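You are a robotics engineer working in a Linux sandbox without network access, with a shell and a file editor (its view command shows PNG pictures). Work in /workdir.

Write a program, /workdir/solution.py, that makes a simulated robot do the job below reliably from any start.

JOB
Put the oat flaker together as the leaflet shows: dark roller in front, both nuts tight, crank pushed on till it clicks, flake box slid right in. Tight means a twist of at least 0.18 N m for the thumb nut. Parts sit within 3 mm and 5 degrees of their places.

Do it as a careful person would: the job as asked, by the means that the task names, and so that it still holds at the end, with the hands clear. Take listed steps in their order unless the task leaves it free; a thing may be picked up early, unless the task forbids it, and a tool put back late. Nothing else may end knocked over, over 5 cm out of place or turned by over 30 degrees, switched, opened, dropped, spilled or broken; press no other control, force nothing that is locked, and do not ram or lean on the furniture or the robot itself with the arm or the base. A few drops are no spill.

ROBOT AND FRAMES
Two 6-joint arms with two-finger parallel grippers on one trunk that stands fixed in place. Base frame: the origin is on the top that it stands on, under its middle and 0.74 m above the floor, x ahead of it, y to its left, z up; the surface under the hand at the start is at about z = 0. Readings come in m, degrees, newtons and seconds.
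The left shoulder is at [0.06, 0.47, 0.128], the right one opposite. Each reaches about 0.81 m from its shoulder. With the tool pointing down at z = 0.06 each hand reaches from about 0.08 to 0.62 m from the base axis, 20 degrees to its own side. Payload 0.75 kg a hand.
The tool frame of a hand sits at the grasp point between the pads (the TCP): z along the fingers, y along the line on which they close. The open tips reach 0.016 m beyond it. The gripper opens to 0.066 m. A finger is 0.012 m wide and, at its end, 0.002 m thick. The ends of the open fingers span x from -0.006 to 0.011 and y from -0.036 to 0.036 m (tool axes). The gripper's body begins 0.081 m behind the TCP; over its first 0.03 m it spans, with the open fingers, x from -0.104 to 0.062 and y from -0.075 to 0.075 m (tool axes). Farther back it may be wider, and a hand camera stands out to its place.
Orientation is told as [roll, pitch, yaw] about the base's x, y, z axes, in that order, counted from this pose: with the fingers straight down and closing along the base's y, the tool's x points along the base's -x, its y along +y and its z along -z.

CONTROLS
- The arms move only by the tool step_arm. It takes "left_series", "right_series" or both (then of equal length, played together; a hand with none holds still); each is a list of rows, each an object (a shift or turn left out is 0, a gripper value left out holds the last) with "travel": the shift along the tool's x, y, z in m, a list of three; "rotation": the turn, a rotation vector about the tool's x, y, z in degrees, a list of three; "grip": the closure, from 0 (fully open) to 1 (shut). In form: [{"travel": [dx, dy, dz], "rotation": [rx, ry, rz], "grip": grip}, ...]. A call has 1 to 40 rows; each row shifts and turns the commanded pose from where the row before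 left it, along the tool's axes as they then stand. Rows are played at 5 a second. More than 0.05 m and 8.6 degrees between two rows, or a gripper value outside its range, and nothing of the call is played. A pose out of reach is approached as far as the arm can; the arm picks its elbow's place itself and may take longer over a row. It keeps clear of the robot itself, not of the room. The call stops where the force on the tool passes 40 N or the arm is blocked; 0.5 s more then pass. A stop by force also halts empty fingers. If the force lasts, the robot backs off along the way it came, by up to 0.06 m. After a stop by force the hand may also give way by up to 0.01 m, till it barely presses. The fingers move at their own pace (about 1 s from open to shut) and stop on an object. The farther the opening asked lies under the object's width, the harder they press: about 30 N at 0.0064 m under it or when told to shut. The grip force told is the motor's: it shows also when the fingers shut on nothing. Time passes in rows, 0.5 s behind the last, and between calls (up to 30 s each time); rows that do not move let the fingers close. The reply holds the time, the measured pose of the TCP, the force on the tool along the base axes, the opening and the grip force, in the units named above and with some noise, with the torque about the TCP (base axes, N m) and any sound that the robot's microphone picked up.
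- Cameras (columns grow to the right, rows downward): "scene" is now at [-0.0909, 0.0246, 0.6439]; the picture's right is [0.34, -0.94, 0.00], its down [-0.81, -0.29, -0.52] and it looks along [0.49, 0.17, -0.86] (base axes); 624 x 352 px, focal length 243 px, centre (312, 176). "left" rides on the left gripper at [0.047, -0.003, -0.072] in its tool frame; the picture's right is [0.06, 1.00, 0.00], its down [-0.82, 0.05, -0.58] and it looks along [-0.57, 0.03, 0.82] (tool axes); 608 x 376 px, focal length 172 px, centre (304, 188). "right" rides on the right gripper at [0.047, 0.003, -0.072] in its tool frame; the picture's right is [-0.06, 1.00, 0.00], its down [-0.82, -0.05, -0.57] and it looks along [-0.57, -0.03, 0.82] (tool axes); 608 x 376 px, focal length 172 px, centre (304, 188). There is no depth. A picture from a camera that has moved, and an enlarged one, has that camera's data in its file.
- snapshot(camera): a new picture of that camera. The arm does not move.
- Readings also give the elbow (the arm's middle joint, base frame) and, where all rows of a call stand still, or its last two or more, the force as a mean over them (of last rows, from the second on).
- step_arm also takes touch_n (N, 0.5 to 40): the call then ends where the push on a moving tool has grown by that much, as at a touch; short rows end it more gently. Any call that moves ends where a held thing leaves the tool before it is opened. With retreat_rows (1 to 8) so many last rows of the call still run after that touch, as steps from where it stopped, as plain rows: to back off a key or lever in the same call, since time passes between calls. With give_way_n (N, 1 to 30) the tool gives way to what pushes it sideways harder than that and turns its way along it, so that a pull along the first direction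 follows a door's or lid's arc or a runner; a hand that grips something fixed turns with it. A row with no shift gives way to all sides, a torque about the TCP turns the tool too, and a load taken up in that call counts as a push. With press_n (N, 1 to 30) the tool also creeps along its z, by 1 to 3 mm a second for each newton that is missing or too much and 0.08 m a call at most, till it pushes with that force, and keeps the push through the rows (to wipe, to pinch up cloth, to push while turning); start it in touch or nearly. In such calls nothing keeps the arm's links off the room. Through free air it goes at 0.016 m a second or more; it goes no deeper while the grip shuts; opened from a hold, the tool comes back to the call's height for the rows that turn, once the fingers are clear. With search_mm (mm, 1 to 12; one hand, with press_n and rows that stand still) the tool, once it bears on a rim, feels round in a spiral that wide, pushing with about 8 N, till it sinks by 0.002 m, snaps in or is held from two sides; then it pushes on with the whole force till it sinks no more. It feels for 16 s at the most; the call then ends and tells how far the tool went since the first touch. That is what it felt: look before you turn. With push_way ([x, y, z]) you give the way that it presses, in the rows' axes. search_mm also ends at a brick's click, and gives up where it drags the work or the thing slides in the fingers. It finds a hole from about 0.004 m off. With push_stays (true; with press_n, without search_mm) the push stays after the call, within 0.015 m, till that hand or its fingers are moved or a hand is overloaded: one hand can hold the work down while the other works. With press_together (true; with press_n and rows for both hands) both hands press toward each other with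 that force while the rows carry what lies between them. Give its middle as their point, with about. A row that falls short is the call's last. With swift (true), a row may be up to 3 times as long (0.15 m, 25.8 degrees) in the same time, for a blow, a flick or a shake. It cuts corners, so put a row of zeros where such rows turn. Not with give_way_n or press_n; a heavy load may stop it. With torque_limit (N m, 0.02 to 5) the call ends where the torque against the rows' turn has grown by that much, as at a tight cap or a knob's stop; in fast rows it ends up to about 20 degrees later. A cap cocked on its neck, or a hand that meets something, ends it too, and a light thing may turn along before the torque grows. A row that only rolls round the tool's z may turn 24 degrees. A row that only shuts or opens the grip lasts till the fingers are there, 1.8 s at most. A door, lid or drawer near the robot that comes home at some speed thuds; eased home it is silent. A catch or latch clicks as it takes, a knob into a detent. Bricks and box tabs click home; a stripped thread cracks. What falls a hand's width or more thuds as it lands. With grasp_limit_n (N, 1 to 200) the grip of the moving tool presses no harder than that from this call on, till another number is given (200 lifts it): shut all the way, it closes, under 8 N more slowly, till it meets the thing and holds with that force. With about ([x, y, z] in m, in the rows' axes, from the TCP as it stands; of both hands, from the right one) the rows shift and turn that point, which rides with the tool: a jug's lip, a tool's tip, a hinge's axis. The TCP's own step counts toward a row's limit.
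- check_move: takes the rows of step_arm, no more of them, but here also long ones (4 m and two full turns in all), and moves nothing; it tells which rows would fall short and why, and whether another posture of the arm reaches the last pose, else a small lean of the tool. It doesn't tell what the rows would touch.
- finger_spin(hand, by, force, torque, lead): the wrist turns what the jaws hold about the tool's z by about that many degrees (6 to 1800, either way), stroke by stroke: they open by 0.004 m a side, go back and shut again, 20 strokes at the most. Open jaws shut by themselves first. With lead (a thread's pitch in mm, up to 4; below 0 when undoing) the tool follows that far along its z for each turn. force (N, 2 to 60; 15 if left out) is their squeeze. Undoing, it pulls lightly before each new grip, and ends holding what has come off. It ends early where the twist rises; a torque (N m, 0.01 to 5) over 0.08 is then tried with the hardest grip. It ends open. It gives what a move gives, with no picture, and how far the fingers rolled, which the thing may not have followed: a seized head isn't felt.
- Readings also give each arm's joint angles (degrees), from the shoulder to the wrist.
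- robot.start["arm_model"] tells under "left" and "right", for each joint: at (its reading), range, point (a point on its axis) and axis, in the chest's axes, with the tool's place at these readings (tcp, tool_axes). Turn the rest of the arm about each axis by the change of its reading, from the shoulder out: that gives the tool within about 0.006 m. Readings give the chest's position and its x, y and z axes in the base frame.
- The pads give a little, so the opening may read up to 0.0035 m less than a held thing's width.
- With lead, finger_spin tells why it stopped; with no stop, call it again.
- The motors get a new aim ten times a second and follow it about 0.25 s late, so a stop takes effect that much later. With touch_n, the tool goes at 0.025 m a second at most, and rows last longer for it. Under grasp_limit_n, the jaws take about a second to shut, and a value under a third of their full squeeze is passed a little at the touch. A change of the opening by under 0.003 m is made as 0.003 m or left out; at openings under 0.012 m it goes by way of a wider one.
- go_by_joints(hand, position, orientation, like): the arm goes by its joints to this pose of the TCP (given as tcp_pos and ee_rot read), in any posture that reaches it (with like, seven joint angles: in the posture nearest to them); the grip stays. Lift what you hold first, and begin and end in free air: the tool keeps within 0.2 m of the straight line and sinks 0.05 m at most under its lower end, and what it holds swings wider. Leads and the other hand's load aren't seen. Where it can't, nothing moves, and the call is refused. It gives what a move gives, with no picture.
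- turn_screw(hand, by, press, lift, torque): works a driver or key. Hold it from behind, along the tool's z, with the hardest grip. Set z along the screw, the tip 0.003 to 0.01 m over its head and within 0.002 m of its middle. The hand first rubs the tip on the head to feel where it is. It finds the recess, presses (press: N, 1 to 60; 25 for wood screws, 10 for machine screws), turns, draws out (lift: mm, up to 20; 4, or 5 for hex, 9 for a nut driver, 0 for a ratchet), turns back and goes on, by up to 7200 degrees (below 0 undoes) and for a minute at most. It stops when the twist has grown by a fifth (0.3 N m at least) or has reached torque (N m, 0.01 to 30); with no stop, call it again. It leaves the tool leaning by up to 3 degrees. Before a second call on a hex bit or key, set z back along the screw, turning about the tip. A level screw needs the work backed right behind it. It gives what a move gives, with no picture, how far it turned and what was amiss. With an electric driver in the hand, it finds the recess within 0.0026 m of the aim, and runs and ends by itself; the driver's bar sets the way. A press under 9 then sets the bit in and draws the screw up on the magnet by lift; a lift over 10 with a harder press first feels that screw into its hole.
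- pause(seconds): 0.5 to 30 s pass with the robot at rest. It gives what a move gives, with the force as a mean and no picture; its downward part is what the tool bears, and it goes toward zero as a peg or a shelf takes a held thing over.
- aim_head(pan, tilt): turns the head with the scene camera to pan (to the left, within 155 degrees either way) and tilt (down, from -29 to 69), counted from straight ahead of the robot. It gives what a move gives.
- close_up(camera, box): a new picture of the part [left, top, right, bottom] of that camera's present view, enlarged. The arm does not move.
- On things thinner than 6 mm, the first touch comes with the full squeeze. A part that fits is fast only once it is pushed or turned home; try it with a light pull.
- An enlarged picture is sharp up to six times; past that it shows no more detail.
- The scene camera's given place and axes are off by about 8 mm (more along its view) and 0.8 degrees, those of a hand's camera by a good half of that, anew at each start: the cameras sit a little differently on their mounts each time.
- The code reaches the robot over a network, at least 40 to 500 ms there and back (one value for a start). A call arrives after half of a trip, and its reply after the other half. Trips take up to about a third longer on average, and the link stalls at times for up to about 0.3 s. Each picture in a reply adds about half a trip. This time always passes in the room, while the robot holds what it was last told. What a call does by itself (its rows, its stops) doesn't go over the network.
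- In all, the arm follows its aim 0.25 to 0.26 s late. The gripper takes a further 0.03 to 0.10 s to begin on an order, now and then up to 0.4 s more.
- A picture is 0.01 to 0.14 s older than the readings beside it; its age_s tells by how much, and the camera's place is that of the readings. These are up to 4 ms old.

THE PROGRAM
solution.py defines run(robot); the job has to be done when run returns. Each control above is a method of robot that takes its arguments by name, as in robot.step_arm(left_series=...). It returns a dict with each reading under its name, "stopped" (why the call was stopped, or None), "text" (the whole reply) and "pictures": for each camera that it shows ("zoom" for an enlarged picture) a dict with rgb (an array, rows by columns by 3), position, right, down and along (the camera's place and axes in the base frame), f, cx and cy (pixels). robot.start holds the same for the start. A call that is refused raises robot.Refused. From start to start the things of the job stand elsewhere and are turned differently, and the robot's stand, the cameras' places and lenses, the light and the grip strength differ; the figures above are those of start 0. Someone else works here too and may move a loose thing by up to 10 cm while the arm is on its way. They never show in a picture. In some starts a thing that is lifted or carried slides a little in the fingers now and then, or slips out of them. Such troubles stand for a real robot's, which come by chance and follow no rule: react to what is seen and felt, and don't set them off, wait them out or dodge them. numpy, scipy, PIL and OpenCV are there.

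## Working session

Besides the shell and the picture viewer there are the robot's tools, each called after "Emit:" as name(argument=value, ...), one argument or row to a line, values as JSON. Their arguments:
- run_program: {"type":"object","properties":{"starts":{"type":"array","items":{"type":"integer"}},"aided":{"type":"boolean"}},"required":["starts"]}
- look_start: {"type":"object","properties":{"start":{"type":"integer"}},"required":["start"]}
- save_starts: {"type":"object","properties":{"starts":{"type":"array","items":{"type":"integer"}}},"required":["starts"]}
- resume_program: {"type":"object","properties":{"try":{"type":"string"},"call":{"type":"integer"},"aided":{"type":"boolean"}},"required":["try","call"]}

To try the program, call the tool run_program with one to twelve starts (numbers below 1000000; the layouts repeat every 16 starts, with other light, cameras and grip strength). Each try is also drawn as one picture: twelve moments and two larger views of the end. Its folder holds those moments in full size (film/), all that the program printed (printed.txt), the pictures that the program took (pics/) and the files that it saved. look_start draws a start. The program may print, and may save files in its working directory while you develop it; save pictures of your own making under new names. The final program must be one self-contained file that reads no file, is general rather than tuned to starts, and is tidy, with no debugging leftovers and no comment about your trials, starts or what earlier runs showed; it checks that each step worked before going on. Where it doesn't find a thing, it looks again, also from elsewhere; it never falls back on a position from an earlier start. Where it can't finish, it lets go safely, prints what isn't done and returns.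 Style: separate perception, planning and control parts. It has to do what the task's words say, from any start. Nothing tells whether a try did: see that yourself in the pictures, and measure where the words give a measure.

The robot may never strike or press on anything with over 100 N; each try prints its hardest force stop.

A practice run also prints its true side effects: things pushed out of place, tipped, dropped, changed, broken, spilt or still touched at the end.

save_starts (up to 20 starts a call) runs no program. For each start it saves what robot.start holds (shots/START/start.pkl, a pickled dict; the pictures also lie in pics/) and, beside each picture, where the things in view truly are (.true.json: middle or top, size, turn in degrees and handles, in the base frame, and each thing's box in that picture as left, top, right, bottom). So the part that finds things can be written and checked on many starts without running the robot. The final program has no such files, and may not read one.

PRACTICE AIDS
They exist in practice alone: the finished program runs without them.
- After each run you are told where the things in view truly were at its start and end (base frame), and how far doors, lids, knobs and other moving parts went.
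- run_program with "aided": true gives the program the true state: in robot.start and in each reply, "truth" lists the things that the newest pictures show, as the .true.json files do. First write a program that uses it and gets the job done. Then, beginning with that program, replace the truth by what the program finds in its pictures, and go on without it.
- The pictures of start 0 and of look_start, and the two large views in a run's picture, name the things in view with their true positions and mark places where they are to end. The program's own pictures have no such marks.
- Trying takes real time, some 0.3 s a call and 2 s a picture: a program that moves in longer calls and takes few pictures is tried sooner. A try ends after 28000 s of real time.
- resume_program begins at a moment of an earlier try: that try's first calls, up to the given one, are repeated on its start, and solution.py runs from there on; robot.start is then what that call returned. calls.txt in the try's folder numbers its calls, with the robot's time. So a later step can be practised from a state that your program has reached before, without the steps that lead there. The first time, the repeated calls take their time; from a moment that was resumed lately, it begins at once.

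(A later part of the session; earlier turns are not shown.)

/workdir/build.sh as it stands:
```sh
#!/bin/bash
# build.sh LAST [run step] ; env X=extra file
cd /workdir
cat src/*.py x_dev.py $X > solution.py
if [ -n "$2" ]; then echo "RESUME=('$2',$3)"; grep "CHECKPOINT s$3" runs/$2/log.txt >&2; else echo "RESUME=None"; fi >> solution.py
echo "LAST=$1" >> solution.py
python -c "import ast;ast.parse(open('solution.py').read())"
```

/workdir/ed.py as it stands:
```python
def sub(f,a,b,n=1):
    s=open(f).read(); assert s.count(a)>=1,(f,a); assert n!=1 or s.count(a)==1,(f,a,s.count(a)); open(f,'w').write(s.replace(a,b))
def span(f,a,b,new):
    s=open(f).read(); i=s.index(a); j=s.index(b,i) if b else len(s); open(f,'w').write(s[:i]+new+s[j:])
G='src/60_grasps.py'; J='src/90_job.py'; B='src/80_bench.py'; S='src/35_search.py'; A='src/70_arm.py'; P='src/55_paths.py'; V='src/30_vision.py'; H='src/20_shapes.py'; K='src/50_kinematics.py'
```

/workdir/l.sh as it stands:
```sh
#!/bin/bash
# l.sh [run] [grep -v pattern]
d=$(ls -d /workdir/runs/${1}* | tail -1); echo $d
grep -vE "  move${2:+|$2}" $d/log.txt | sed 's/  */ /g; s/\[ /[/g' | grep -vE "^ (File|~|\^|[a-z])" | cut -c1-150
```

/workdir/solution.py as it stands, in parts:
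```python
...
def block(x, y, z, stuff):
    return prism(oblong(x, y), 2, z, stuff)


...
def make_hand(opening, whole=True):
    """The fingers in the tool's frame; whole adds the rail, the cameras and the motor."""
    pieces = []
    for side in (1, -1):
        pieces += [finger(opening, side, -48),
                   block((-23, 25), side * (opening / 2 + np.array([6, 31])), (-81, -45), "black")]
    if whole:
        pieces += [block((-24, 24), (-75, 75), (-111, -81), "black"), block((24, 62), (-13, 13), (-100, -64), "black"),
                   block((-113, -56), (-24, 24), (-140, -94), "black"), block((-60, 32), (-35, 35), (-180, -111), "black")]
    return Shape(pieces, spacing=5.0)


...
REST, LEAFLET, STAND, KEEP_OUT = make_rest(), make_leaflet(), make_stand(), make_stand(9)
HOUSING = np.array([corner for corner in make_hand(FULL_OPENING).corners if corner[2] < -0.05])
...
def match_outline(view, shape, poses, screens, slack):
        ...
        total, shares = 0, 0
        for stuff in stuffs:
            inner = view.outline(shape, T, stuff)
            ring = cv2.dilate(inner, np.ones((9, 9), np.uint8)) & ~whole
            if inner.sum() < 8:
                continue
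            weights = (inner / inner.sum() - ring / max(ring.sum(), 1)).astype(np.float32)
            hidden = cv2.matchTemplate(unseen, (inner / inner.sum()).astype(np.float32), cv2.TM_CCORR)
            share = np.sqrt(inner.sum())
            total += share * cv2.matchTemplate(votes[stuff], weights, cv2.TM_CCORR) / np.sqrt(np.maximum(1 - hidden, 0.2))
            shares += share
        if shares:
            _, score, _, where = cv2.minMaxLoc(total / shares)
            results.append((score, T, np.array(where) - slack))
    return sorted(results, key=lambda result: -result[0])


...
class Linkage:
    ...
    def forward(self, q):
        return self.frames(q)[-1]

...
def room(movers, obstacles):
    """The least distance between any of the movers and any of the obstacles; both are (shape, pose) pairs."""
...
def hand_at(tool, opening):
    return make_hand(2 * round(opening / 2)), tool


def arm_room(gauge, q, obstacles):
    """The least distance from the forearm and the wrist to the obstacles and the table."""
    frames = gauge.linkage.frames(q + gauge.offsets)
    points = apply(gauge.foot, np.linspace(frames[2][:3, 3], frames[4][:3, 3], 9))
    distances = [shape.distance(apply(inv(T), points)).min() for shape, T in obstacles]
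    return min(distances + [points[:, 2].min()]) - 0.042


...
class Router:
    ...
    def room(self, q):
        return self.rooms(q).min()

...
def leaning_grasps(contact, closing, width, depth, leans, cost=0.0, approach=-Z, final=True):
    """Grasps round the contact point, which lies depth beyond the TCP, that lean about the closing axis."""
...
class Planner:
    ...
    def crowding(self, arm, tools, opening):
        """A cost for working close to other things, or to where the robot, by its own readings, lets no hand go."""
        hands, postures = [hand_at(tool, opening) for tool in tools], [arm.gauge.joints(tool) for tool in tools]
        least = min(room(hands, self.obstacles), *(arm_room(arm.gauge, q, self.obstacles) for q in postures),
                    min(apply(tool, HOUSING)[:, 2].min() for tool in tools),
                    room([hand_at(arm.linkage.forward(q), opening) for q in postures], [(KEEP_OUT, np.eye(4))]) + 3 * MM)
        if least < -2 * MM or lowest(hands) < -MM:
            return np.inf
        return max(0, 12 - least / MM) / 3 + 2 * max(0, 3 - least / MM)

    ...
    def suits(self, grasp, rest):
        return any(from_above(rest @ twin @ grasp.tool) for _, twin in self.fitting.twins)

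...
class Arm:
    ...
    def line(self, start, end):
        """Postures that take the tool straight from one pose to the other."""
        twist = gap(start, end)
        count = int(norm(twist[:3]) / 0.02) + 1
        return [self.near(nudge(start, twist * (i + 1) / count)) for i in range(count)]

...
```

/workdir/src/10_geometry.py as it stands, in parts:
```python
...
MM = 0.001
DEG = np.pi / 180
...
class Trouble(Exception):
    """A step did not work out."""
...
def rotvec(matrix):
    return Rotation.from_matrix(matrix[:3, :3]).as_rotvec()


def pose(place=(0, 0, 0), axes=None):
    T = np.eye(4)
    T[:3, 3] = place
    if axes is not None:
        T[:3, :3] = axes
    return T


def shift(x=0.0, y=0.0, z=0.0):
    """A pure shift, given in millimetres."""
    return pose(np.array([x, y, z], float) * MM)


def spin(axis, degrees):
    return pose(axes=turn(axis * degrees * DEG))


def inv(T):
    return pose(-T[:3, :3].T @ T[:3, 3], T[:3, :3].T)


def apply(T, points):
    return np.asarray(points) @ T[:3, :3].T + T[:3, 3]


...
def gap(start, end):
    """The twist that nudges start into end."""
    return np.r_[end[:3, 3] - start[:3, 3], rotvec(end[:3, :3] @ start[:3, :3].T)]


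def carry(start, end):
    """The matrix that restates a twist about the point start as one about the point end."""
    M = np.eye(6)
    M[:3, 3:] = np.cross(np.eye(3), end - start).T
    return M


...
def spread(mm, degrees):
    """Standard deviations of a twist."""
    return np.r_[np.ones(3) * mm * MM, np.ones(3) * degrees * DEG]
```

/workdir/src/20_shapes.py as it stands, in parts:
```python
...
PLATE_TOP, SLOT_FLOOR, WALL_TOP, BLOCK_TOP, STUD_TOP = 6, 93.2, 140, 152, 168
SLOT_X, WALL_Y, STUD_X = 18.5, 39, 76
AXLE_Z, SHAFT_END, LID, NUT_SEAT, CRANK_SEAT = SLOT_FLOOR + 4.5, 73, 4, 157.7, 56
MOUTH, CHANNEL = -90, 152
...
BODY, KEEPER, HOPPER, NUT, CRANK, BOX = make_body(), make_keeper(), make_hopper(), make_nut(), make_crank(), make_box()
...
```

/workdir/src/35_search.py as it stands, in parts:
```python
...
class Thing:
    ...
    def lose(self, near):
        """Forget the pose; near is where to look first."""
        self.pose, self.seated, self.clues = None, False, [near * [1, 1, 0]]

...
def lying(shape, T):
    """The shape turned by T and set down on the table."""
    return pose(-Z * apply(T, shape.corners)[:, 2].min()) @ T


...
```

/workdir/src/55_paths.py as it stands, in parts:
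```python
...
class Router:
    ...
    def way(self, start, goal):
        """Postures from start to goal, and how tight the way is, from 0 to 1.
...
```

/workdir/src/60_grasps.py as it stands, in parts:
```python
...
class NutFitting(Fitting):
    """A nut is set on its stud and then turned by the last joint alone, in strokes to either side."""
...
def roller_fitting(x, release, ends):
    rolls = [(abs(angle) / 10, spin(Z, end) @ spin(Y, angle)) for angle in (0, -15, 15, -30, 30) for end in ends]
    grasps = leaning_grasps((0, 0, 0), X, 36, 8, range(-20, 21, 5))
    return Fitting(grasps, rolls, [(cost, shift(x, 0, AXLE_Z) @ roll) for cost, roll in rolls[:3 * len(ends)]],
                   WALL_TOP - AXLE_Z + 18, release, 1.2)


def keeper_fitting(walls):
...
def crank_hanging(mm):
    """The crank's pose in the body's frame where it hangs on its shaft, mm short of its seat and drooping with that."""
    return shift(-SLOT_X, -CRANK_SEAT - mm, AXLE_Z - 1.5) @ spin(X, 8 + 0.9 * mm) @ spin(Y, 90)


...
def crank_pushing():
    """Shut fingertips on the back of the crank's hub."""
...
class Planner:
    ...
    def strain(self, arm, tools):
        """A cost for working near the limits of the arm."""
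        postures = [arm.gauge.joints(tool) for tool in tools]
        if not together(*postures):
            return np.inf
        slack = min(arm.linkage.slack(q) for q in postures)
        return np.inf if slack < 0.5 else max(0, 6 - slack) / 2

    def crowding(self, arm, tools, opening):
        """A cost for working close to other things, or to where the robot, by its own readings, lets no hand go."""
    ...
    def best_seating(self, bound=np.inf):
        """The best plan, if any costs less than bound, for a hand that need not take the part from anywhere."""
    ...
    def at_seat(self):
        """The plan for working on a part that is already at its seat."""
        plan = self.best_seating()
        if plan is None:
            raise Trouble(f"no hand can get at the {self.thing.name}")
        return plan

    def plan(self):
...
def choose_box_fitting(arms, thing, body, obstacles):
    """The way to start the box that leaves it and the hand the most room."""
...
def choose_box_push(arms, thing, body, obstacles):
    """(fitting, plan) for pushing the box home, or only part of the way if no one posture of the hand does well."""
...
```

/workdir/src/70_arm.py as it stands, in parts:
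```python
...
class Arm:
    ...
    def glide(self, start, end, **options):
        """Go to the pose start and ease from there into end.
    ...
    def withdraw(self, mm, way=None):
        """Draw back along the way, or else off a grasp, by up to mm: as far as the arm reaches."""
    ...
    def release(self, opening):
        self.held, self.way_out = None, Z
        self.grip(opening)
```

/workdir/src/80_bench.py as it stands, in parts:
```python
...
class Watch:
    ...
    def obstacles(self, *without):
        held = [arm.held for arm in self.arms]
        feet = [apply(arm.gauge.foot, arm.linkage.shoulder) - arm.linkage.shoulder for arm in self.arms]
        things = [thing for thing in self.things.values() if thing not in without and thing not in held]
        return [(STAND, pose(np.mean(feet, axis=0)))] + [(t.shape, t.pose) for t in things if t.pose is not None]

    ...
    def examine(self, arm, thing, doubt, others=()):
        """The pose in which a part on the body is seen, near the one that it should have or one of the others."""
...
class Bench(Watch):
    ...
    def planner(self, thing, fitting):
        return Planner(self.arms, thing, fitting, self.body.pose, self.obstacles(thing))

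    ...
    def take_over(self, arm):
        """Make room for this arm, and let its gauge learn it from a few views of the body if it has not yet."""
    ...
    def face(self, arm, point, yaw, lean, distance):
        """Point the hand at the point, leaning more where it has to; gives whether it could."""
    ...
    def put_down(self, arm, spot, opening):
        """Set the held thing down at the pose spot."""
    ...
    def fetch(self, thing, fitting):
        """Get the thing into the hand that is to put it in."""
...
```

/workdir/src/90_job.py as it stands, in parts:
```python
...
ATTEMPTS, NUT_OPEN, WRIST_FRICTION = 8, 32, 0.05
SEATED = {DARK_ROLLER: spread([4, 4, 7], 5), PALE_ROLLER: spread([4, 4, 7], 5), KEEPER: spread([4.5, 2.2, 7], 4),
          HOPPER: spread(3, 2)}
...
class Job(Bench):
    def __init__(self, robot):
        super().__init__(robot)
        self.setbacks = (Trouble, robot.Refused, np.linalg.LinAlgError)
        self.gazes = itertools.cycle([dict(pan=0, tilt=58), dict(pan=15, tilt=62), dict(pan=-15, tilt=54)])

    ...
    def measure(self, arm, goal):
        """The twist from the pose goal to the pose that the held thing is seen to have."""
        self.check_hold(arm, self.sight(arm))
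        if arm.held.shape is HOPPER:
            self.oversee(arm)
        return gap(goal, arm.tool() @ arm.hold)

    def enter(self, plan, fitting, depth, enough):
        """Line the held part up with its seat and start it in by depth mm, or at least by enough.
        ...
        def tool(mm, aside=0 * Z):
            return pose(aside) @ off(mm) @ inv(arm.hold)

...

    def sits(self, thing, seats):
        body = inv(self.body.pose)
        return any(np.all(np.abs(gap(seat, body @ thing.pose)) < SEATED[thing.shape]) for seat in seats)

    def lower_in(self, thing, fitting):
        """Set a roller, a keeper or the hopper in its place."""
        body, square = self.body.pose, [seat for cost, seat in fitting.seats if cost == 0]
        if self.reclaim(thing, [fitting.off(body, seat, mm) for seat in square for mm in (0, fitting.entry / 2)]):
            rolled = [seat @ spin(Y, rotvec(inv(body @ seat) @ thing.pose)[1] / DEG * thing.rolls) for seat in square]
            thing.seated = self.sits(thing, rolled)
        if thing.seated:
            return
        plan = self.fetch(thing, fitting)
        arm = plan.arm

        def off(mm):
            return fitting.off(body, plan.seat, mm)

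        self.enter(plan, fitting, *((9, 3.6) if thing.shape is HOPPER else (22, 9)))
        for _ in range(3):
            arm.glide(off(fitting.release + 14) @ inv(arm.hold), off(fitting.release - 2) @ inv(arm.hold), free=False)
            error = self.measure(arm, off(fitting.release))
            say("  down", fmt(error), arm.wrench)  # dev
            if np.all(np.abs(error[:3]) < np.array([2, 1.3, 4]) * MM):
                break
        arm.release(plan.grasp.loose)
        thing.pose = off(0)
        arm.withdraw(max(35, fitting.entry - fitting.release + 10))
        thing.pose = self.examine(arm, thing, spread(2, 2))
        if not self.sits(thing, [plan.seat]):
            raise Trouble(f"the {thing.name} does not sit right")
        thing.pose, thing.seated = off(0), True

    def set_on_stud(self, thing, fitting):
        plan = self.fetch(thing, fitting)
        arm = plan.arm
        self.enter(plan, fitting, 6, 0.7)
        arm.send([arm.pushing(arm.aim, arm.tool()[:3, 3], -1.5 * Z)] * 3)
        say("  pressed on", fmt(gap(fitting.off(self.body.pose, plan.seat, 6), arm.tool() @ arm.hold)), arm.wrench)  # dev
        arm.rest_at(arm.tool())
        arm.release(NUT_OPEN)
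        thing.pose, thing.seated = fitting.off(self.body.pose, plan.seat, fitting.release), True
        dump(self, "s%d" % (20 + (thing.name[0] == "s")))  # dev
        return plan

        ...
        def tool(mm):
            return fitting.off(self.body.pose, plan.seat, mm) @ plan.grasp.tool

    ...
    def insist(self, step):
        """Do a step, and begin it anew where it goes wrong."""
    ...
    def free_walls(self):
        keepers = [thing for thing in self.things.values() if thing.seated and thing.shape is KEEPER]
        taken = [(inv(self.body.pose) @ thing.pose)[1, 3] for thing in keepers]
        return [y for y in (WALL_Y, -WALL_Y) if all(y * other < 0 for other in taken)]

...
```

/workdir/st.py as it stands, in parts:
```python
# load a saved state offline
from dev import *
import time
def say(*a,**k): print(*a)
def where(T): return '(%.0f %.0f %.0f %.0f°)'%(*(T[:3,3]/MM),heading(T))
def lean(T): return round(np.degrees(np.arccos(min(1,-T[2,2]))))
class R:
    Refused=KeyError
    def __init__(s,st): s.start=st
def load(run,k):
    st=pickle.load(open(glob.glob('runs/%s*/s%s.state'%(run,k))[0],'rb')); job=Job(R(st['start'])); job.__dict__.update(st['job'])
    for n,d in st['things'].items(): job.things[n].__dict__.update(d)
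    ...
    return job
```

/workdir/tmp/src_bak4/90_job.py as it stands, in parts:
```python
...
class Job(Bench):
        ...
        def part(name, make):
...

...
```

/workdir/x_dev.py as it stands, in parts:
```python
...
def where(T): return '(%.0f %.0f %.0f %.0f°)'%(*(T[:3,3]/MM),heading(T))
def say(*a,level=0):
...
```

```bash
cd /workdir && python - <<'EOF'
from ed import *
span(J,'    def sits(self, thing, seats):','    def lower_in(self','''    def sits(self, thing, seats):
        middle = pose(thing.shape.middle)
        place = inv(self.body.pose) @ thing.pose @ middle
        return any(np.all(np.abs(gap(seat @ middle, place)) < SEATED[thing.shape]) for seat in seats)

    def bring_down(self, arm, goal):
        """Lower the held part the last of the way. Nothing guides a keeper across its wall, so the aim leads there."""
        across, lead = self.body.pose[:3, 1], 0
        tolerance = np.array([2, 0.9 if arm.held.shape is KEEPER else 1.3, 4]) * MM
        for _ in range(5 if arm.held.shape is KEEPER else 3):
            arm.glide(*(pose(lead * across + mm * MM * Z) @ goal @ inv(arm.hold) for mm in (14, -2)), free=False)
            error = carry(goal[:3, 3], apply(goal, arm.held.shape.middle))[:3] @ self.measure(arm, goal)
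            say("  down", np.round(error / MM, 1), "lead %.1f" % (lead / MM), arm.wrench)  # dev
            if np.all(np.abs(error) < tolerance):
                break
            lead = np.clip(lead - 0.7 * error @ across, -3 * MM, 3 * MM)

''')
span(J,'''        arm = plan.arm

        def off(mm):
            return fitting.off(body, plan.seat, mm)
''','''    def set_on_stud''','''        arm, seat = plan.arm, fitting.off(body, plan.seat, 0)
        self.enter(plan, fitting, *((9, 3.6) if thing.shape is HOPPER else (22, 9)))
        self.bring_down(arm, fitting.off(body, plan.seat, fitting.release))
        arm.release(plan.grasp.loose)
        thing.pose = seat
        arm.withdraw(max(35, fitting.entry - fitting.release + 10))
        thing.pose = self.examine(arm, thing, spread(2, 2))
        if not self.sits(thing, [plan.seat]):
            raise Trouble(f"the {thing.name} does not sit right")
        thing.pose, thing.seated = seat, True

''')
sub(J,'KEEPER: spread([4.5, 2.2, 7], 4)','KEEPER: spread([4.5, 2, 7], 4)')
EOF
./build.sh 5
```

```text
(no output)
```

```bash
cd /workdir && cat > x_k2.py <<'EOF'
def extra(job):
    for arm,s in zip(job.arms[::-1],(-1,1)):
        k=[t for t in job.things.values() if t.shape is KEEPER and (inv(job.body.pose)@t.pose)[1,3]*s>0][0]
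        job.take_over(arm)
        if job.face(arm,apply(k.pose,KEEPER.middle),0,45,110):
            try: job.examine(arm,k,spread(2,2))
            except Trouble as e: say(e)
    say('body',where(job.body.pose))
EOF
X=x_k2.py ./build.sh 5
```

```text
(no output)
```

Emit:
run_program(
  starts=[67,69,66,79],
)

```text
start 67: the program ran to its end; ended at 405 s after 216 calls; force stops 0; side effects: none; picture: runs/055_start67/film.png
truly, at the start (base frame, m): dark drive roller middle [0.181, 0.108, 0.026], turned 176.0 degrees; pale roller middle [0.258, 0.11, 0.026], turned 176.0 degrees; bearing keeper middle [0.275, 0.267, 0.024], turned 50.0 degrees; bearing keeper middle [0.372, 0.256, 0.024], turned -21.0 degrees; hopper middle [0.423, -0.245, 0.028], turned 110.0 degrees; flake box middle [0.14, 0.29, 0.022], turned -55.0 degrees; thumb nut middle [0.192, -0.28, 0.007], turned -64.0 degrees; thumb nut middle [0.274, -0.342, 0.007], turned -51.0 degrees; crank middle [0.102, -0.183, 0.01], turned 16.0 degrees; roller rest middle [0.218, 0.113, 0.006], turned -94.0 degrees; leaflet middle [0.528, 0.095, 0.133], turned -94.0 degrees
truly, at the end (base frame, m): dark drive roller middle [0.251, -0.058, 0.098], turned 0.0 degrees; pale roller middle [0.289, -0.049, 0.098], turned -180.0 degrees; bearing keeper middle [0.271, -0.088, 0.128], turned -90.0 degrees; bearing keeper middle [0.27, -0.011, 0.128], turned -90.0 degrees; hopper middle [0.27, -0.049, 0.18], turned 90.0 degrees; flake box middle [0.14, 0.29, 0.022], turned -55.0 degrees; thumb nut middle [0.192, -0.28, 0.007], turned -64.0 degrees; thumb nut middle [0.274, -0.342, 0.007], turned -51.0 degrees; crank middle [0.102, -0.183, 0.01], turned 16.0 degrees; roller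 rest middle [0.219, 0.113, 0.006], turned -94.0 degrees; leaflet middle [0.528, 0.095, 0.133], turned -94.0 degrees; lid middle [0.62, -0.58, 0.167], turned -90.0 degrees; glass storage jar middle [0.62, -0.58, 0.082], turned -90.0 degrees

start 69: the program ran to its end; ended at 269 s after 188 calls; force stops 0; side effects: none; picture: runs/055_start69/film.png
truly, at the start (base frame, m): dark drive roller middle [0.121, 0.246, 0.026], turned -180.0 degrees; pale roller middle [0.197, 0.255, 0.026], turned -180.0 degrees; bearing keeper middle [0.488, 0.135, 0.024], turned -11.0 degrees; bearing keeper middle [0.378, 0.361, 0.024], turned 119.0 degrees; hopper middle [0.526, -0.071, 0.028], turned -28.0 degrees; flake box middle [0.318, 0.47, 0.022], turned 73.0 degrees; thumb nut middle [0.201, -0.105, 0.007], turned 31.0 degrees; thumb nut middle [0.361, -0.091, 0.007], turned -132.0 degrees; crank middle [0.117, 0.025, 0.01], turned 23.0 degrees; roller rest middle [0.158, 0.255, 0.006], turned -90.0 degrees; leaflet middle [0.649, 0.36, 0.133], turned -90.0 degrees
truly, at the end (base frame, m): dark drive roller middle [0.301, 0.092, 0.098], turned 0.0 degrees; pale roller middle [0.339, 0.1, 0.098], turned 180.0 degrees; bearing keeper middle [0.32, 0.062, 0.128], turned 90.0 degrees; hopper middle [0.321, 0.099, 0.18], turned -90.0 degrees; flake box middle [0.318, 0.47, 0.022], turned 73.0 degrees; thumb nut middle [0.201, -0.105, 0.007], turned 31.0 degrees; thumb nut middle [0.361, -0.091, 0.007], turned -132.0 degrees; crank middle [0.117, 0.025, 0.01], turned 23.0 degrees; roller rest middle [0.158, 0.255, 0.006], turned -90.0 degrees; lid middle [0.67, -0.43, 0.167], turned -90.0 degrees; leaflet middle [0.649, 0.36, 0.133], turned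 -90.0 degrees

start 66: the program ran to its end; ended at 319 s after 201 calls; force stops 0; side effects: none; picture: runs/055_start66/film.png
truly, at the start (base frame, m): dark drive roller middle [0.307, 0.231, 0.026], turned -172.0 degrees; pale roller middle [0.381, 0.251, 0.026], turned -172.0 degrees; bearing keeper middle [0.106, 0.106, 0.024], turned 170.0 degrees; bearing keeper middle [0.463, 0.029, 0.024], turned 119.0 degrees; hopper middle [0.489, -0.099, 0.028], turned 58.0 degrees; flake box middle [0.356, 0.482, 0.022], turned -13.0 degrees; thumb nut middle [0.142, -0.188, 0.007], turned -61.0 degrees; thumb nut middle [0.339, -0.154, 0.007], turned 14.0 degrees; crank middle [0.231, -0.079, 0.01], turned -31.0 degrees; roller rest middle [0.342, 0.245, 0.006], turned -82.0 degrees; leaflet middle [0.579, 0.313, 0.133], turned -88.0 degrees
truly, at the end (base frame, m): dark drive roller middle [0.301, 0.09, 0.098], turned -180.0 degrees; pale roller middle [0.338, 0.099, 0.098], turned 0.0 degrees; bearing keeper middle [0.32, 0.059, 0.128], turned 90.0 degrees; hopper middle [0.319, 0.1, 0.18], turned 90.0 degrees; flake box middle [0.356, 0.482, 0.022], turned -13.0 degrees; thumb nut middle [0.142, -0.188, 0.007], turned -61.0 degrees; thumb nut middle [0.339, -0.154, 0.007], turned 14.0 degrees; crank middle [0.231, -0.079, 0.01], turned -31.0 degrees; roller rest middle [0.342, 0.245, 0.006], turned -82.0 degrees; leaflet middle [0.579, 0.313, 0.133], turned -88.0 degrees; lid middle [0.67, -0.43, 0.167], turned -90.0 degrees

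start 79: the program ran to its end; ended at 366 s after 194 calls; force stops 0; side effects: none; picture: runs/055_start79/film.png
truly, at the start (base frame, m): dark drive roller middle [0.268, 0.265, 0.026], turned -179.0 degrees; pale roller middle [0.344, 0.275, 0.026], turned -179.0 degrees; bearing keeper middle [0.114, 0.129, 0.024], turned 134.0 degrees; bearing keeper middle [0.442, 0.196, 0.024], turned 15.0 degrees; hopper middle [0.383, -0.101, 0.028], turned -22.0 degrees; flake box middle [0.314, 0.458, 0.022], turned 12.0 degrees; thumb nut middle [0.191, -0.199, 0.007], turned 179.0 degrees; thumb nut middle [0.237, -0.203, 0.007], turned -104.0 degrees; crank middle [0.217, -0.056, 0.01], turned -32.0 degrees; roller rest middle [0.305, 0.274, 0.006], turned -89.0 degrees; leaflet middle [0.593, 0.406, 0.133], turned -93.0 degrees
truly, at the end (base frame, m): dark drive roller middle [0.251, 0.092, 0.098], turned 180.0 degrees; pale roller middle [0.289, 0.099, 0.098], turned -180.0 degrees; bearing keeper middle [0.27, 0.138, 0.128], turned -91.0 degrees; bearing keeper middle [0.27, 0.062, 0.128], turned 90.0 degrees; hopper middle [0.269, 0.1, 0.18], turned -90.0 degrees; flake box middle [0.314, 0.458, 0.022], turned 12.0 degrees; thumb nut middle [0.191, -0.199, 0.007], turned 179.0 degrees; thumb nut middle [0.237, -0.203, 0.007], turned -104.0 degrees; crank middle [0.217, -0.056, 0.01], turned -32.0 degrees; roller rest middle [0.306, 0.274, 0.006], turned -89.0 degrees; lid middle [0.62, -0.43, 0.167], turned -90.0 degrees; glass storage jar middle [0.62, -0.43, 0.082], turned -90.0 degrees; leaflet middle [0.593, 0.406, 0.133], turned -93.0 degrees
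```

```bash
cd /workdir && for s in 67 69 66 79; do echo == $s; grep -E "  down|examine|TROUBLE|body \(" runs/055_start$s/log.txt | sed 's/  */ /g' | awk '/pale roller/{f=1;next} f' | cut -d' ' -f3- | cut -c1-64 | sed 's/\] \[.*//; s/ \[[^]]*$//' | tr '\n' ';'; echo; done
```

```text
== 67
down [0.7 0.2 2.5] lead 0.0 [-2.4 1.8 6.4 0.1 0.11 0.1 ];examine first keeper [ 0.3 -0.2 1.4 |-0.21 -0.16 0.38] 1.00 152 ;down [-0.3 1.4 1. ] lead 0.0 [ 0.7 0.1 14.8 -0.27 0.13 0.05];down [0.6 0.7 1. ] lead -1.0 [ 2.6 1.8 15. -0.22 0.14 0.04];examine second keeper [ -0.2 0.3 1.6 |-0.29 0.65 -0.06] 0.97 152;TROUBLE Mishap('the hopper slipped out of the fingers');down [ 0.4 0.7 -0.4] lead 0.0 [ 3.9 5.2 0.5 -0.2 0.22 -0.05];examine hopper [ -0.3 0.4 0.2 | 0.10 -0.03 0.08] 0.94 674 col 0.;examine first keeper [ -0.3 0.4 0.7 | 0.52 0.49 -0.17] 0.98 308 ;body (273 -48 0 1°);
== 69
down [-0.3 -0.7 0.9] lead 0.0 [ 1.1 -0.2 14.8 0.27 0.23 -0.02];examine first keeper [ -0.2 -0.3 1.5 | 0.50 -0.88 0.16] 0.98 168;down [0.3 0.5 1.5] lead 0.0 [-3.1 0.7 12. 0.06 0.14 0.01];examine second keeper [ 0.5 0.5 1.5 |-0.75 0.04 -0.15] 0.99 152 ;down [ 1.4 -0.7 -0.1] lead 0.0 [-1.7 -1.9 6.2 0.3 0.29 0.19];examine hopper [ 1.4 -0.6 -0.6 | 0.10 0.10 -0.24] 0.95 465 col 0;examine second keeper [ 0.2 0.9 0.4 | 0.15 0.23 -0.31] 0.98 194 ;body (326 98 0 -1°);
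== 66
down [-0.7 0. 0.2] lead 0.0 [ 0. -0.2 8.1 0.06 -0.13 0.05];examine first keeper [ -1.1 0.2 1.1 |-0.29 1.81 0.22] 0.99 168 c;down [ 0.1 -1.2 1.1] lead 0.0 [ 0.1 -1.3 14.5 0.29 0.21 0.03];down [-0.1 -0.6 1.2] lead 0.8 [ 0.2 -0.5 14.2 0.26 0.25 0.04];examine second keeper [ -0.5 -0.9 1.2 | 0.81 0.08 -0.04] 0.96 16;down [-0.3 -0.6 -0.3] lead 0.0 [ 4. -5.5 0.4 0.16 0.14 0.05];examine hopper [ -1.2 -0.6 0.1 | 0.34 -0.07 -0.09] 0.95 633 col ;examine second keeper [ -0.5 -2.6 1.3 |-0.96 -0.05 -0.89] 0.97 3;body (311 109 -0 1°);
== 79
down [ 0. -0.8 0.9] lead 0.0 [ 1.1 1.8 13.4 0.32 0.04 -0.04];examine first keeper [ 0.6 -0.7 1.1 | 0.91 -0.36 -0.16] 1.00 202;down [ 0.2 -2.4 2.2] lead 0.0 [ 1.4 0.5 12.9 0.19 0.27 -0.04];down [0.2 0.8 2.7] lead 1.7 [-4.2 3.9 15.8 0.11 0.19 -0.01];examine second keeper [ 0.4 0.5 1.4 |-0.61 -0.27 -0.17] 0.99 152;down [-0.4 0.3 0.5] lead 0.0 [ 3.4 -4.1 -1.6 0.18 0.02 0.03];examine hopper [ -1.1 0.3 0.8 | 0.27 0.20 0.05] 0.95 704 col 0.7;examine second keeper [ -0.4 1.2 0.3 | 0.02 0.49 0.04] 0.98 179 ;examine first keeper [ 0.2 -0.9 0.3 | 0.23 0.29 -0.70] 0.97 220 ;body (272 92 0 0°);
```

```bash
cd /workdir && grep -A14 "hopper slipped" runs/055_start67/log.txt | grep -v "  move" | cut -c1-130 | head -8; cat > x_n6.py <<'EOF'
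def extra(job):
    for name,x,places in (('first nut',-STUD_X,[(-109,-42,PLATE_TOP+6),(60,-58,PLATE_TOP+6),(68,28,BLOCK_TOP+LID+8)]),):
        th=job.things[name]; fit=NutFitting(x)
        plan=job.insist(lambda:job.fetch(th,fit))
        for place in places:
            arm=plan.arm
            best=None
            for a in range(0,360,15):
              for tip in (0,20,-20):
                T=job.body.pose@shift(*place)@spin(X,tip)@spin(Z,a); tools=[T@inv(arm.hold),pose(.035*Z)@T@inv(arm.hold)]
                p=job.planner(th,None); c=p.strain(arm,tools)+abs(tip)/5
                if c<np.inf: c+=p.crowding(arm,tools,32)
                if best is None or c<best[0]: best=(c,T)
            say('DROP',name,place,best[0])
            if best[0]==np.inf: continue
            job.put_down(arm,best[1],32); th.lose(arm.tool()[:3,3])
            plan=job.insist(lambda:job.fetch(th,fit))
EOF
X=x_n6.py ./build.sh 5 053_start69 5
```

```text
180 346 TROUBLE Mishap('the hopper slipped out of the fingers')
184 349 search hopper z 0 0.84/454 (427 -245 -0 21°) up -0.0 1.0
184 349 PLAN hopper right 0.0 direct lean 0 tilt 0
186 354   spot hopper [ -0.2   1.5   0.9 | 0.36  0.32  0.04] 0.81 0.95 749
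188 358   spot hopper [  0.1  -0.0  -0.1 | 0.30 -0.08 -0.06] 0.79 0.96 668
190 361   spot hopper [ -0.1   0.2  -0.0 |-0.04  0.10  0.01] 0.73 0.98 494
190 361   at grasp [ -1.7   0.7   2.0 | 0.09  0.02 -0.10]
192 364   spot hopper [  0.1   0.1   0.2 | 0.03 -0.06  0.03] 0.72 0.98 504197 267 CHECKPOINT s5 call 197
```

Emit:
resume_program(
  try="053_start69",
  call=197,
)

```text
start 69: the program ran to its end; ended at 436 s after 95 calls; force stops 0; side effects: of nut0 is still touched; picture: runs/056_start69/film.png
truly, at the start (base frame, m): dark drive roller middle [0.121, 0.246, 0.026], turned -180.0 degrees; pale roller middle [0.197, 0.255, 0.026], turned -180.0 degrees; bearing keeper middle [0.488, 0.135, 0.024], turned -11.0 degrees; bearing keeper middle [0.378, 0.361, 0.024], turned 119.0 degrees; hopper middle [0.526, -0.071, 0.028], turned -28.0 degrees; flake box middle [0.318, 0.47, 0.022], turned 73.0 degrees; thumb nut middle [0.201, -0.105, 0.007], turned 31.0 degrees; thumb nut middle [0.361, -0.091, 0.007], turned -132.0 degrees; crank middle [0.117, 0.025, 0.01], turned 23.0 degrees; roller rest middle [0.158, 0.255, 0.006], turned -90.0 degrees; leaflet middle [0.649, 0.36, 0.133], turned -90.0 degrees
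truly, at the end (base frame, m): dark drive roller middle [0.301, 0.091, 0.098], turned 0.0 degrees; bearing keeper middle [0.32, 0.058, 0.128], turned 90.0 degrees; hopper middle [0.321, 0.1, 0.18], turned -90.0 degrees; flake box middle [0.318, 0.47, 0.022], turned 73.0 degrees; thumb nut middle [0.389, 0.127, 0.205], turned 106.0 degrees; thumb nut middle [0.361, -0.091, 0.007], turned -132.0 degrees; crank middle [0.117, 0.025, 0.01], turned 23.0 degrees; roller rest middle [0.158, 0.255, 0.006], turned -90.0 degrees; leaflet middle [0.649, 0.36, 0.133], turned -90.0 degrees; lid middle [0.67, -0.43, 0.167], turned -90.0 degrees
```

```bash
cd /workdir && ./l.sh 056 "sight|hold|stroke|firm|opened| nut \[|hover" | tail -32
```

```text
208 288 at grasp [-0.2 -0.6 3.0 |-0.38 -0.09 -0.44]
211 291 at grasp [0.6 -0.8 1.3 |-0.15 -0.23 -0.41]
212 293 closed 24.8 of 24.5
215 294 DROP first nut (-109, -42, 12) 11.447400187990226
215 294 way 8 tight 0.48
219 313 put down [0.7 0.3 0.8 |-0.21 -0.16 -0.10] [-0.9 -2.5 12.8 -0.02 0.11 0.04]
222 315 gone flake box
224 315 search flake box z 0 0.10/0 0.00/0 None
227 324 search first nut z 0 0.14/8 0.14/5 0.13/3 0.19/11 (248 -552 4 -78°) up 0.0 0.8
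227 324 search first nut z 156 None
228 324 search first nut z 6 0.72/90 0.38/34 0.60/74 0.52/48 (217 60 6 1°) up -0.0 1.0
228 324 PLAN first nut left 10.8 (355 275 0 0°) lean 44 tilt 0
228 324 way 6 tight 0.24
237 358 at grasp [-0.3 1.6 -1.3 |-0.09 -0.03 -0.29]
240 361 at grasp [0.4 -0.8 0.2 | 0.06 -0.43 0.03]
241 363 closed 24.8 of 24.5
248 376 put down [-0.3 -1.5 -0.6 |-0.20 -0.46 -0.26] [-1.3 -0.3 5.6 0.03 0.06 0.01]
252 378 PLAN first nut left 2.1 direct lean 0 tilt 0
261 393 at grasp [-0.6 0.5 -1.4 | 0.28 -0.24 -1.11]
262 395 closed 24.8 of 24.5
265 396 DROP first nut (60, -58, 12) inf
265 396 DROP first nut (68, 28, 164) 1.4808459453574985
269 403 put down [1.2 -2.2 -1.2 |-0.27 -0.59 -0.21] [5.3 -4.5 1.8 0.05 0.12 0.01]
275 408 search first nut z 0 0.13/6 0.15/5 0.14/7 0.16/5 (252 -565 14 178°) up -0.0 -1.0
275 408 search first nut z 156 None
275 408 search first nut z 6 None
277 412 search first nut z 0 None
278 412 search first nut z 156 0.63/72 0.17/0 0.26/13 0.34/27 (395 125 157 -0°) up -0.0 1.0
278 412 PLAN first nut left 4.5 direct lean 0 tilt 0
286 430 at grasp [-0.8 -0.7 -4.2 | 0.45 0.05 -0.01]
288 433 at grasp [0.2 -0.5 2.0 |-0.01 0.08 -0.07]
289 434 closed 24.8 of 24.5
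```

```bash
cd /workdir && cat > src/00_head.py <<'EOF'
"""Puts the oat flaker together: rollers, keepers, hopper, thumb nuts, crank and flake box.

Perception fits a model of each part to the edges in the pictures. The body, which is screwed down, is the landmark by
which each hand learns where it truly is. Planning picks a hand, a grasp and a free way for each part. Control carries
the steps out, checks each by sight or feel, and begins it anew where it has gone wrong.
"""
EOF
cat > final.sh <<'EOF'
#!/bin/bash
cd /workdir
cat src/*.py | grep -v '# dev$' > solution.py
python - <<'PY'
import re,ast
s=open('solution.py').read()
s=re.sub(r'\n+(# ={20,}\n# [A-Z])',r'\n\n\n\1',s)
open('solution.py','w').write(s); ast.parse(s); print(len(s.split('\n')),'lines')
PY
EOF
chmod +x final.sh; ./final.sh; awk 'length>120{print FILENAME":"NR": "length}' solution.py | wc -l; awk 'length>120{print NR": "$0}' solution.py | cut -c1-150; python -m pyflakes solution.py 2>&1 | head; grep -nE "say\(|keep\(|dump\(|fmt\(|where\(|open\(|_t\b|_s\b" solution.py | grep -v np.where
```

```text
2479 lines
9
349:                    block((-113, -56), (-24, 24), (-140, -94), "black"), block((-60, 32), (-35, 35), (-180, -111), "black")]
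568:             total += share * cv2.matchTemplate(votes[stuff], weights, cv2.TM_CCORR) / np.sqrt(np.maximum(1 - hidden, 0.2))
1152:         return [self.off(body, seat, mm) @ grasp.tool for mm in (self.release, self.entry, self.entry + self.runway + 2)]
1220:         grasps += leaning_grasps((x, y, z), closing, width, 10, range(-45, 46, 15), 4 + abs(x + 80) / 8, approach, False)
1356:                     room([hand_at(arm.linkage.forward(q), opening) for q in postures], [(KEEP_OUT, np.eye(4))]) + 3 * MM)
1453:         takings, onwards = ([plan for plan in plans if self.suits(plan.grasp, rest)][:16] for plans in (takings, onwards))
1517:     parts = [(cost, mm * MM / rest[0]) for cost, mm in ((3, 45), (3.5, 30), (4.5, 20), (6, 13), (9, 7)) if mm * MM < rest[0]]
1562:         self.clicked |= any(line.startswith("heard") and ("snap" in line or "click" in line) for line in self.text.split("\n"))
1889:         doubts = [rate @ np.diag((size * [1, 0.4, 1, 0.6, 1, 0.6]) ** 2) @ rate.T for size in (spread(1, 1), spread(3, 3))]
python3.13: No module named pyflakes
```

```bash
cd /workdir && cat > lint.py <<'EOF'
import ast,re,collections
src=open('solution.py').read(); t=ast.parse(src)
loads=collections.Counter(n.id for n in ast.walk(t) if isinstance(n,ast.Name) and isinstance(n.ctx,ast.Load))
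attrs=collections.Counter(n.attr for n in ast.walk(t) if isinstance(n,ast.Attribute) and isinstance(n.ctx,ast.Load))
for n in t.body:
    names=[n.name] if isinstance(n,(ast.FunctionDef,ast.ClassDef)) else [x.id for x in ast.walk(n) if isinstance(x,ast.Name) and isinstance(x.ctx,ast.Store)] if isinstance(n,ast.Assign) else []
    for x in names:
        if not loads[x]: print('unused top',x)
for n in ast.walk(t):
    if isinstance(n,ast.ClassDef):
        for f in n.body:
            if isinstance(f,ast.FunctionDef) and not attrs[f.name] and not f.name.startswith('__'): print('unused method',n.name,f.name)
    if isinstance(n,ast.Attribute) and isinstance(n.ctx,ast.Store) and not attrs[n.attr]: print('unused attr',n.attr,n.lineno)
    if isinstance(n,ast.FunctionDef):
        st={x.id for x in ast.walk(n) if isinstance(x,ast.Name) and isinstance(x.ctx,ast.Store)}|{a.arg for a in n.args.args}
        ld={x.id for x in ast.walk(n) if isinstance(x,ast.Name) and isinstance(x.ctx,ast.Load)}
        for x in st-ld-{'_','self'}: print('unused local',n.name,x)
import builtins
defined={x.id for x in ast.walk(t) if isinstance(x,ast.Name) and isinstance(x.ctx,ast.Store)}|{x.name for x in ast.walk(t) if isinstance(x,(ast.FunctionDef,ast.ClassDef))}|{x.arg for x in ast.walk(t) if isinstance(x,ast.arg)}|{(a.asname or a.name) for x in ast.walk(t) if isinstance(x,(ast.Import,ast.ImportFrom)) for a in x.names}|{x.name for x in ast.walk(t) if isinstance(x,ast.ExceptHandler)}
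print('undefined',set(loads)-defined-set(dir(builtins)))
print('long',[i+1 for i,l in enumerate(src.split('\n')) if len(l)>120])
EOF
python - <<'EOF'
from ed import *
sub(H,'''        pieces += [block((-24, 24), (-75, 75), (-111, -81), "black"), block((24, 62), (-13, 13), (-100, -64), "black"),
                   block((-113, -56), (-24, 24), (-140, -94), "black"), block((-60, 32), (-35, 35), (-180, -111), "black")]
''','''        spans = (((-24, 24), (-75, 75), (-111, -81)), ((24, 62), (-13, 13), (-100, -64)),
                 ((-113, -56), (-24, 24), (-140, -94)), ((-60, 32), (-35, 35), (-180, -111)))
        pieces += [block(x, y, z, "black") for x, y, z in spans]
''')
sub(V,'''            share = np.sqrt(inner.sum())
            total += share * cv2.matchTemplate(votes[stuff], weights, cv2.TM_CCORR) / np.sqrt(np.maximum(1 - hidden, 0.2))
''','''            agreement, share = cv2.matchTemplate(votes[stuff], weights, cv2.TM_CCORR), np.sqrt(inner.sum())
            total += share * agreement / np.sqrt(np.maximum(1 - hidden, 0.2))
''')
sub(G,'''        return [self.off(body, seat, mm) @ grasp.tool for mm in (self.release, self.entry, self.entry + self.runway + 2)]
''','''        stages = (self.release, self.entry, self.entry + self.runway + 2)
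        return [self.off(body, seat, mm) @ grasp.tool for mm in stages]
''')
sub(G,'''        grasps += leaning_grasps((x, y, z), closing, width, 10, range(-45, 46, 15), 4 + abs(x + 80) / 8, approach, False)
''','''        cost = 4 + abs(x + 80) / 8
        grasps += leaning_grasps((x, y, z), closing, width, 10, range(-45, 46, 15), cost, approach, final=False)
''')
sub(G,'''        least = min(room(hands, self.obstacles), *(arm_room(arm.gauge, q, self.obstacles) for q in postures),
                    min(apply(tool, HOUSING)[:, 2].min() for tool in tools),
                    room([hand_at(arm.linkage.forward(q), opening) for q in postures], [(KEEP_OUT, np.eye(4))]) + 3 * MM)
''','''        as_read = [hand_at(arm.linkage.forward(q), opening) for q in postures]
        least = min(room(hands, self.obstacles), *(arm_room(arm.gauge, q, self.obstacles) for q in postures),
                    min(apply(tool, HOUSING)[:, 2].min() for tool in tools),
                    room(as_read, [(KEEP_OUT, np.eye(4))]) + 3 * MM)
''')
sub(G,'''        takings, onwards = ([plan for plan in plans if self.suits(plan.grasp, rest)][:16] for plans in (takings, onwards))
''','''        takings, onwards = ([plan for plan in plans if self.suits(plan.grasp, rest)][:16]
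                            for plans in (takings, onwards))
''')
sub(G,'''    parts = [(cost, mm * MM / rest[0]) for cost, mm in ((3, 45), (3.5, 30), (4.5, 20), (6, 13), (9, 7)) if mm * MM < rest[0]]
''','''    strokes = ((3, 45), (3.5, 30), (4.5, 20), (6, 13), (9, 7))
    parts = [(cost, mm * MM / rest[0]) for cost, mm in strokes if mm * MM < rest[0]]
''')
sub(A,'''        self.clicked |= any(line.startswith("heard") and ("snap" in line or "click" in line) for line in self.text.split("\\n"))
''','''        sounds = [line for line in self.text.split("\\n") if line.startswith("heard")]
        self.clicked |= any("snap" in sound or "click" in sound for sound in sounds)
''')
sub(B,'''        doubts = [rate @ np.diag((size * [1, 0.4, 1, 0.6, 1, 0.6]) ** 2) @ rate.T for size in (spread(1, 1), spread(3, 3))]
''','''        doubts = [rate @ np.diag((spread(size, size) * [1, 0.4, 1, 0.6, 1, 0.6]) ** 2) @ rate.T for size in (1, 3)]
''')
EOF
./final.sh; python lint.py
```

```text
2486 lines
unused top run
undefined set()
long []
```

```bash
cd /workdir && python - <<'EOF'
from ed import *
sub(J,'(Trouble, robot.Refused, np.linalg.LinAlgError)','(Trouble, robot.Refused, ValueError, cv2.error)')
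EOF
cat > q21.py <<'EOF'
from st import *
for run,targets in (('053_start67',[(270,0),(270,50),(320,-50),(370,0)]),):
  for bx,by in targets:
    job=load(run,0); d=pose(np.array([bx,by,0])*MM-job.body.pose[:3,3]*[1,1,0])
    for t in job.things.values():
        if t.pose is not None: t.pose=d@t.pose
    th=job.things; out=[]
    for name,mk in (('dark roller',lambda:roller_fitting(-SLOT_X,8,(0,))),('pale roller',lambda:roller_fitting(SLOT_X,19,(0,180))),('first keeper',lambda:keeper_fitting(job.free_walls())),('second keeper',lambda:keeper_fitting(job.free_walls())),('hopper',hopper_fitting),('first nut',lambda:NutFitting(-STUD_X)),('second nut',lambda:NutFitting(STUD_X)),('crank',crank_fitting),('flake box',lambda:choose_box_fitting(job.arms,th['flake box'],job.body.pose,job.obstacles(th['flake box'])))):
        t=th[name]
        try:
            fit=mk(); p=job.planner(t,fit).at_seat(); out.append('%s %s %.1f'%(name[:8],p.arm.side[0],p.cost))
            t.pose=fit.off(job.body.pose,p.seat,0); t.seated=True
            if name=='crank':
                t.pose=job.body.pose@crank_hanging(2); p=job.planner(t,crank_pushing()).at_seat(); out.append('push %s %.1f'%(p.arm.side[0],p.cost))
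            if name=='flake box':
                out.append('depth %d side %d'%(CHANNEL-fit.release,fit.side))
                t.pose=fit.lying(job.body.pose,p.seat,fit.release-58)
                f,p=choose_box_push(job.arms,t,job.body.pose,job.obstacles(t)); out.append('push %.1f %.0f'%(p.cost,f.entry))
        except Trouble as e: out.append('%s !!! %s'%(name,e))
    print(bx,by,'; '.join(out),flush=True)
EOF
timeout 550 python q21.py
```

```text
270 0 dark rol l 4.8; pale rol l 11.8; first ke l 2.6; second k r 2.6; hopper r 1.4; first nu l 2.1; second n r 8.6; crank r 3.0; push r 2.2; flake box !!! there is no room to start the box
270 50 dark rol l 4.3; pale rol l 11.0; first ke l 2.6; second k l 3.3; hopper l 0.0; first nu l 2.1; second n l 2.8; crank r 3.0; push r 2.2; flake bo l 12.2; depth 22 side -1; push 6.5 20
320 -50 dark rol r 4.3; pale rol r 11.0; first ke r 2.6; second k r 4.0; hopper r 0.7; first nu r 2.1; second n r 7.5; crank r 3.0; push r 2.2; flake bo r 2.8; depth 40 side 0; push 5.4 54
370 0 dark roller !!! no hand can get at the dark roller; pale rol r 4.0; first ke r 4.0; second k l 4.0; hopper r 3.3; first nu r 4.6; second n l 26.3; crank r 1.7; push r 0.2; flake bo l 1.3; depth 30 side 0; push 0.5 30
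```

```bash
cd /workdir && cat > q22.py <<'EOF'
from st import *
job=load('053_start67',2); bx,by=370,0
d=pose(np.array([bx,by,0])*MM-job.body.pose[:3,3]*[1,1,0])
for t in job.things.values():
    if t.pose is not None: t.pose=d@t.pose
job.things['pale roller'].pose=None
t=job.things['dark roller']; fit=roller_fitting(-SLOT_X,8,(0,)); P=job.planner(t,fit)
for arm in job.arms:
  for dy in (0,8,14):
    for leanv in (15,20,25,30,35):
        row=[]
        for roll in (0,-15,15,-25,25):
            seat=shift(-SLOT_X,0,AXLE_Z)@spin(Y,roll); best=(99,99)
            for s in (1,-1):
              for g in leaning_grasps((0,s*dy,0),X,36,8,(leanv,-leanv)):
                tools=fit.tools(job.body.pose,seat,g); st=P.strain(arm,tools)
                if st<np.inf: best=min(best,(round(min(P.crowding(arm,tools,g.loose),88),1),round(st,1)))
            row.append('%s/%s'%best if best[0]<99 else '-')
        print(arm.side,dy,leanv,*row)
EOF
timeout 500 python q22.py
```

```text
left 0 15 88/0.0 88/0.0 88/2.3 88/0.0 -
left 0 20 88/0.0 88/0.0 88/0.5 88/0.0 88/2.2
left 0 25 88/0.0 88/0.0 88/0.0 88/0.0 88/0.3
left 0 30 88/0.0 88/0.0 88/0.0 88/0.0 88/0.0
left 0 35 88/0.0 88/0.0 88/0.0 88/2.4 88/0.0
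left 8 15 88/0.0 88/0.0 88/1.5 88/0.0 -
left 8 20 88/0.0 88/0.0 13.5/1.6 88/0.0 88/1.5
left 8 25 88/0.0 88/0.0 88/0.0 88/0.0 88/0.0
left 8 30 88/0.0 88/0.0 88/0.0 88/0.0 88/0.0
left 8 35 88/0.0 88/0.0 88/0.0 88/2.1 88/0.0
left 14 15 88/0.0 88/0.0 88/1.0 88/0.0 -
left 14 20 88/0.0 88/0.0 2.9/2.2 88/0.0 88/1.0
left 14 25 88/0.0 88/0.0 13.0/0.3 88/0.0 88/0.0
left 14 30 88/0.0 88/0.0 88/0.0 88/0.0 88/0.0
left 14 35 88/0.0 88/0.0 88/0.0 88/1.8 88/0.0
right 0 15 88/0.0 88/0.0 88/1.8 88/0.0 -
right 0 20 88/0.0 88/0.0 88/0.1 88/0.0 88/1.8
right 0 25 88/0.0 88/0.0 88/0.0 88/0.0 88/0.0
right 0 30 88/0.0 88/0.0 88/0.0 88/0.0 88/0.0
right 0 35 88/0.0 88/0.0 88/0.0 88/2.2 88/0.0
right 8 15 88/0.0 88/0.0 13.4/2.7 88/0.0 -
right 8 20 88/0.0 88/0.0 13.5/1.0 88/0.0 88/1.1
right 8 25 88/0.0 88/0.0 88/0.0 88/0.0 88/0.0
right 8 30 88/0.0 88/0.0 88/0.0 88/0.0 88/0.0
right 8 35 88/0.0 88/0.0 88/0.0 88/1.9 88/0.0
right 14 15 88/0.0 88/0.0 88/0.7 88/0.0 88/2.7
right 14 20 88/0.0 88/0.0 2.9/1.5 88/0.0 88/0.7
right 14 25 88/0.0 88/0.0 13.0/0.0 88/0.0 88/0.0
right 14 30 88/0.0 88/0.0 88/0.0 88/0.0 88/0.0
right 14 35 88/0.0 88/0.0 88/0.0 88/1.6 88/0.0
```

```bash
cd /workdir && cat > q22.py <<'EOF'
from st import *
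for bx,by in ((370,0),(370,20),(420,50),(420,100)):
  job=load('053_start67',2)
  d=pose(np.array([bx,by,0])*MM-job.body.pose[:3,3]*[1,1,0])
  for t in job.things.values():
    if t.pose is not None: t.pose=d@t.pose
  job.things['pale roller'].pose=None
  t=job.things['dark roller']
  for rel in (8,14,19,25):
    fit=roller_fitting(-SLOT_X,rel,(0,)); p=job.planner(t,fit).best_seating()
    print(bx,by,rel,p and (p.arm.side,round(p.cost,1),lean(p.grasp.tool),round(rotvec(p.seat)[1]/DEG)))
EOF
timeout 500 python q22.py; grep -h "PLAN .* roller" runs/053*/log.txt | cut -d' ' -f4- | tr '\n' ';'
```

```text
370 0 8 None
370 0 14 ('right', np.float64(11.5), 15, 15)
370 0 19 ('right', np.float64(7.6), 15, 15)
370 0 25 ('right', np.float64(4.6), 10, 0)
370 20 8 None
370 20 14 ('left', np.float64(10.3), 15, 15)
370 20 19 ('left', np.float64(6.4), 15, 15)
370 20 25 ('left', np.float64(3.6), 10, 0)
420 50 8 None
420 50 14 ('left', np.float64(11.8), 15, 15)
420 50 19 ('left', np.float64(7.9), 15, 15)
420 50 25 ('left', np.float64(4.2), 10, 0)
420 100 8 ('left', np.float64(6.4), 5, 15)
420 100 14 ('left', np.float64(5.2), 10, 15)
420 100 19 ('left', np.float64(4.3), 10, 15)
420 100 25 ('left', np.float64(2.7), 0, 0)
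8 PLAN dark roller left 6.4 direct lean 0 tilt 0;PLAN pale roller left 13.1 direct lean 0 tilt 0;8 PLAN dark roller left 6.4 direct lean 0 tilt 0;PLAN pale roller left 12.9 direct lean 0 tilt 0;7 PLAN dark roller left 6.4 direct lean 0 tilt 0;PLAN pale roller left 13.0 direct lean 0 tilt 0;8 PLAN dark roller left 10.8 (105 59 18 0°) lean 5 tilt 0;PLAN dark roller right 4.4 direct lean 0 tilt 0;pale roller left 15.9 direct lean 15 tilt 0;9 PLAN dark roller left 9.1 direct lean 5 tilt 0;PLAN pale roller left 14.7 direct lean 10 tilt 0;8 PLAN dark roller left 6.5 direct lean 0 tilt 0;PLAN pale roller left 13.1 direct lean 0 tilt 0;8 PLAN dark roller left 14.2 direct lean 5 tilt 0;PLAN pale roller left 14.6 direct lean 10 tilt 0;8 PLAN dark roller left 6.4 direct lean 0 tilt 0;PLAN pale roller left 13.1 direct lean 0 tilt 0;
```

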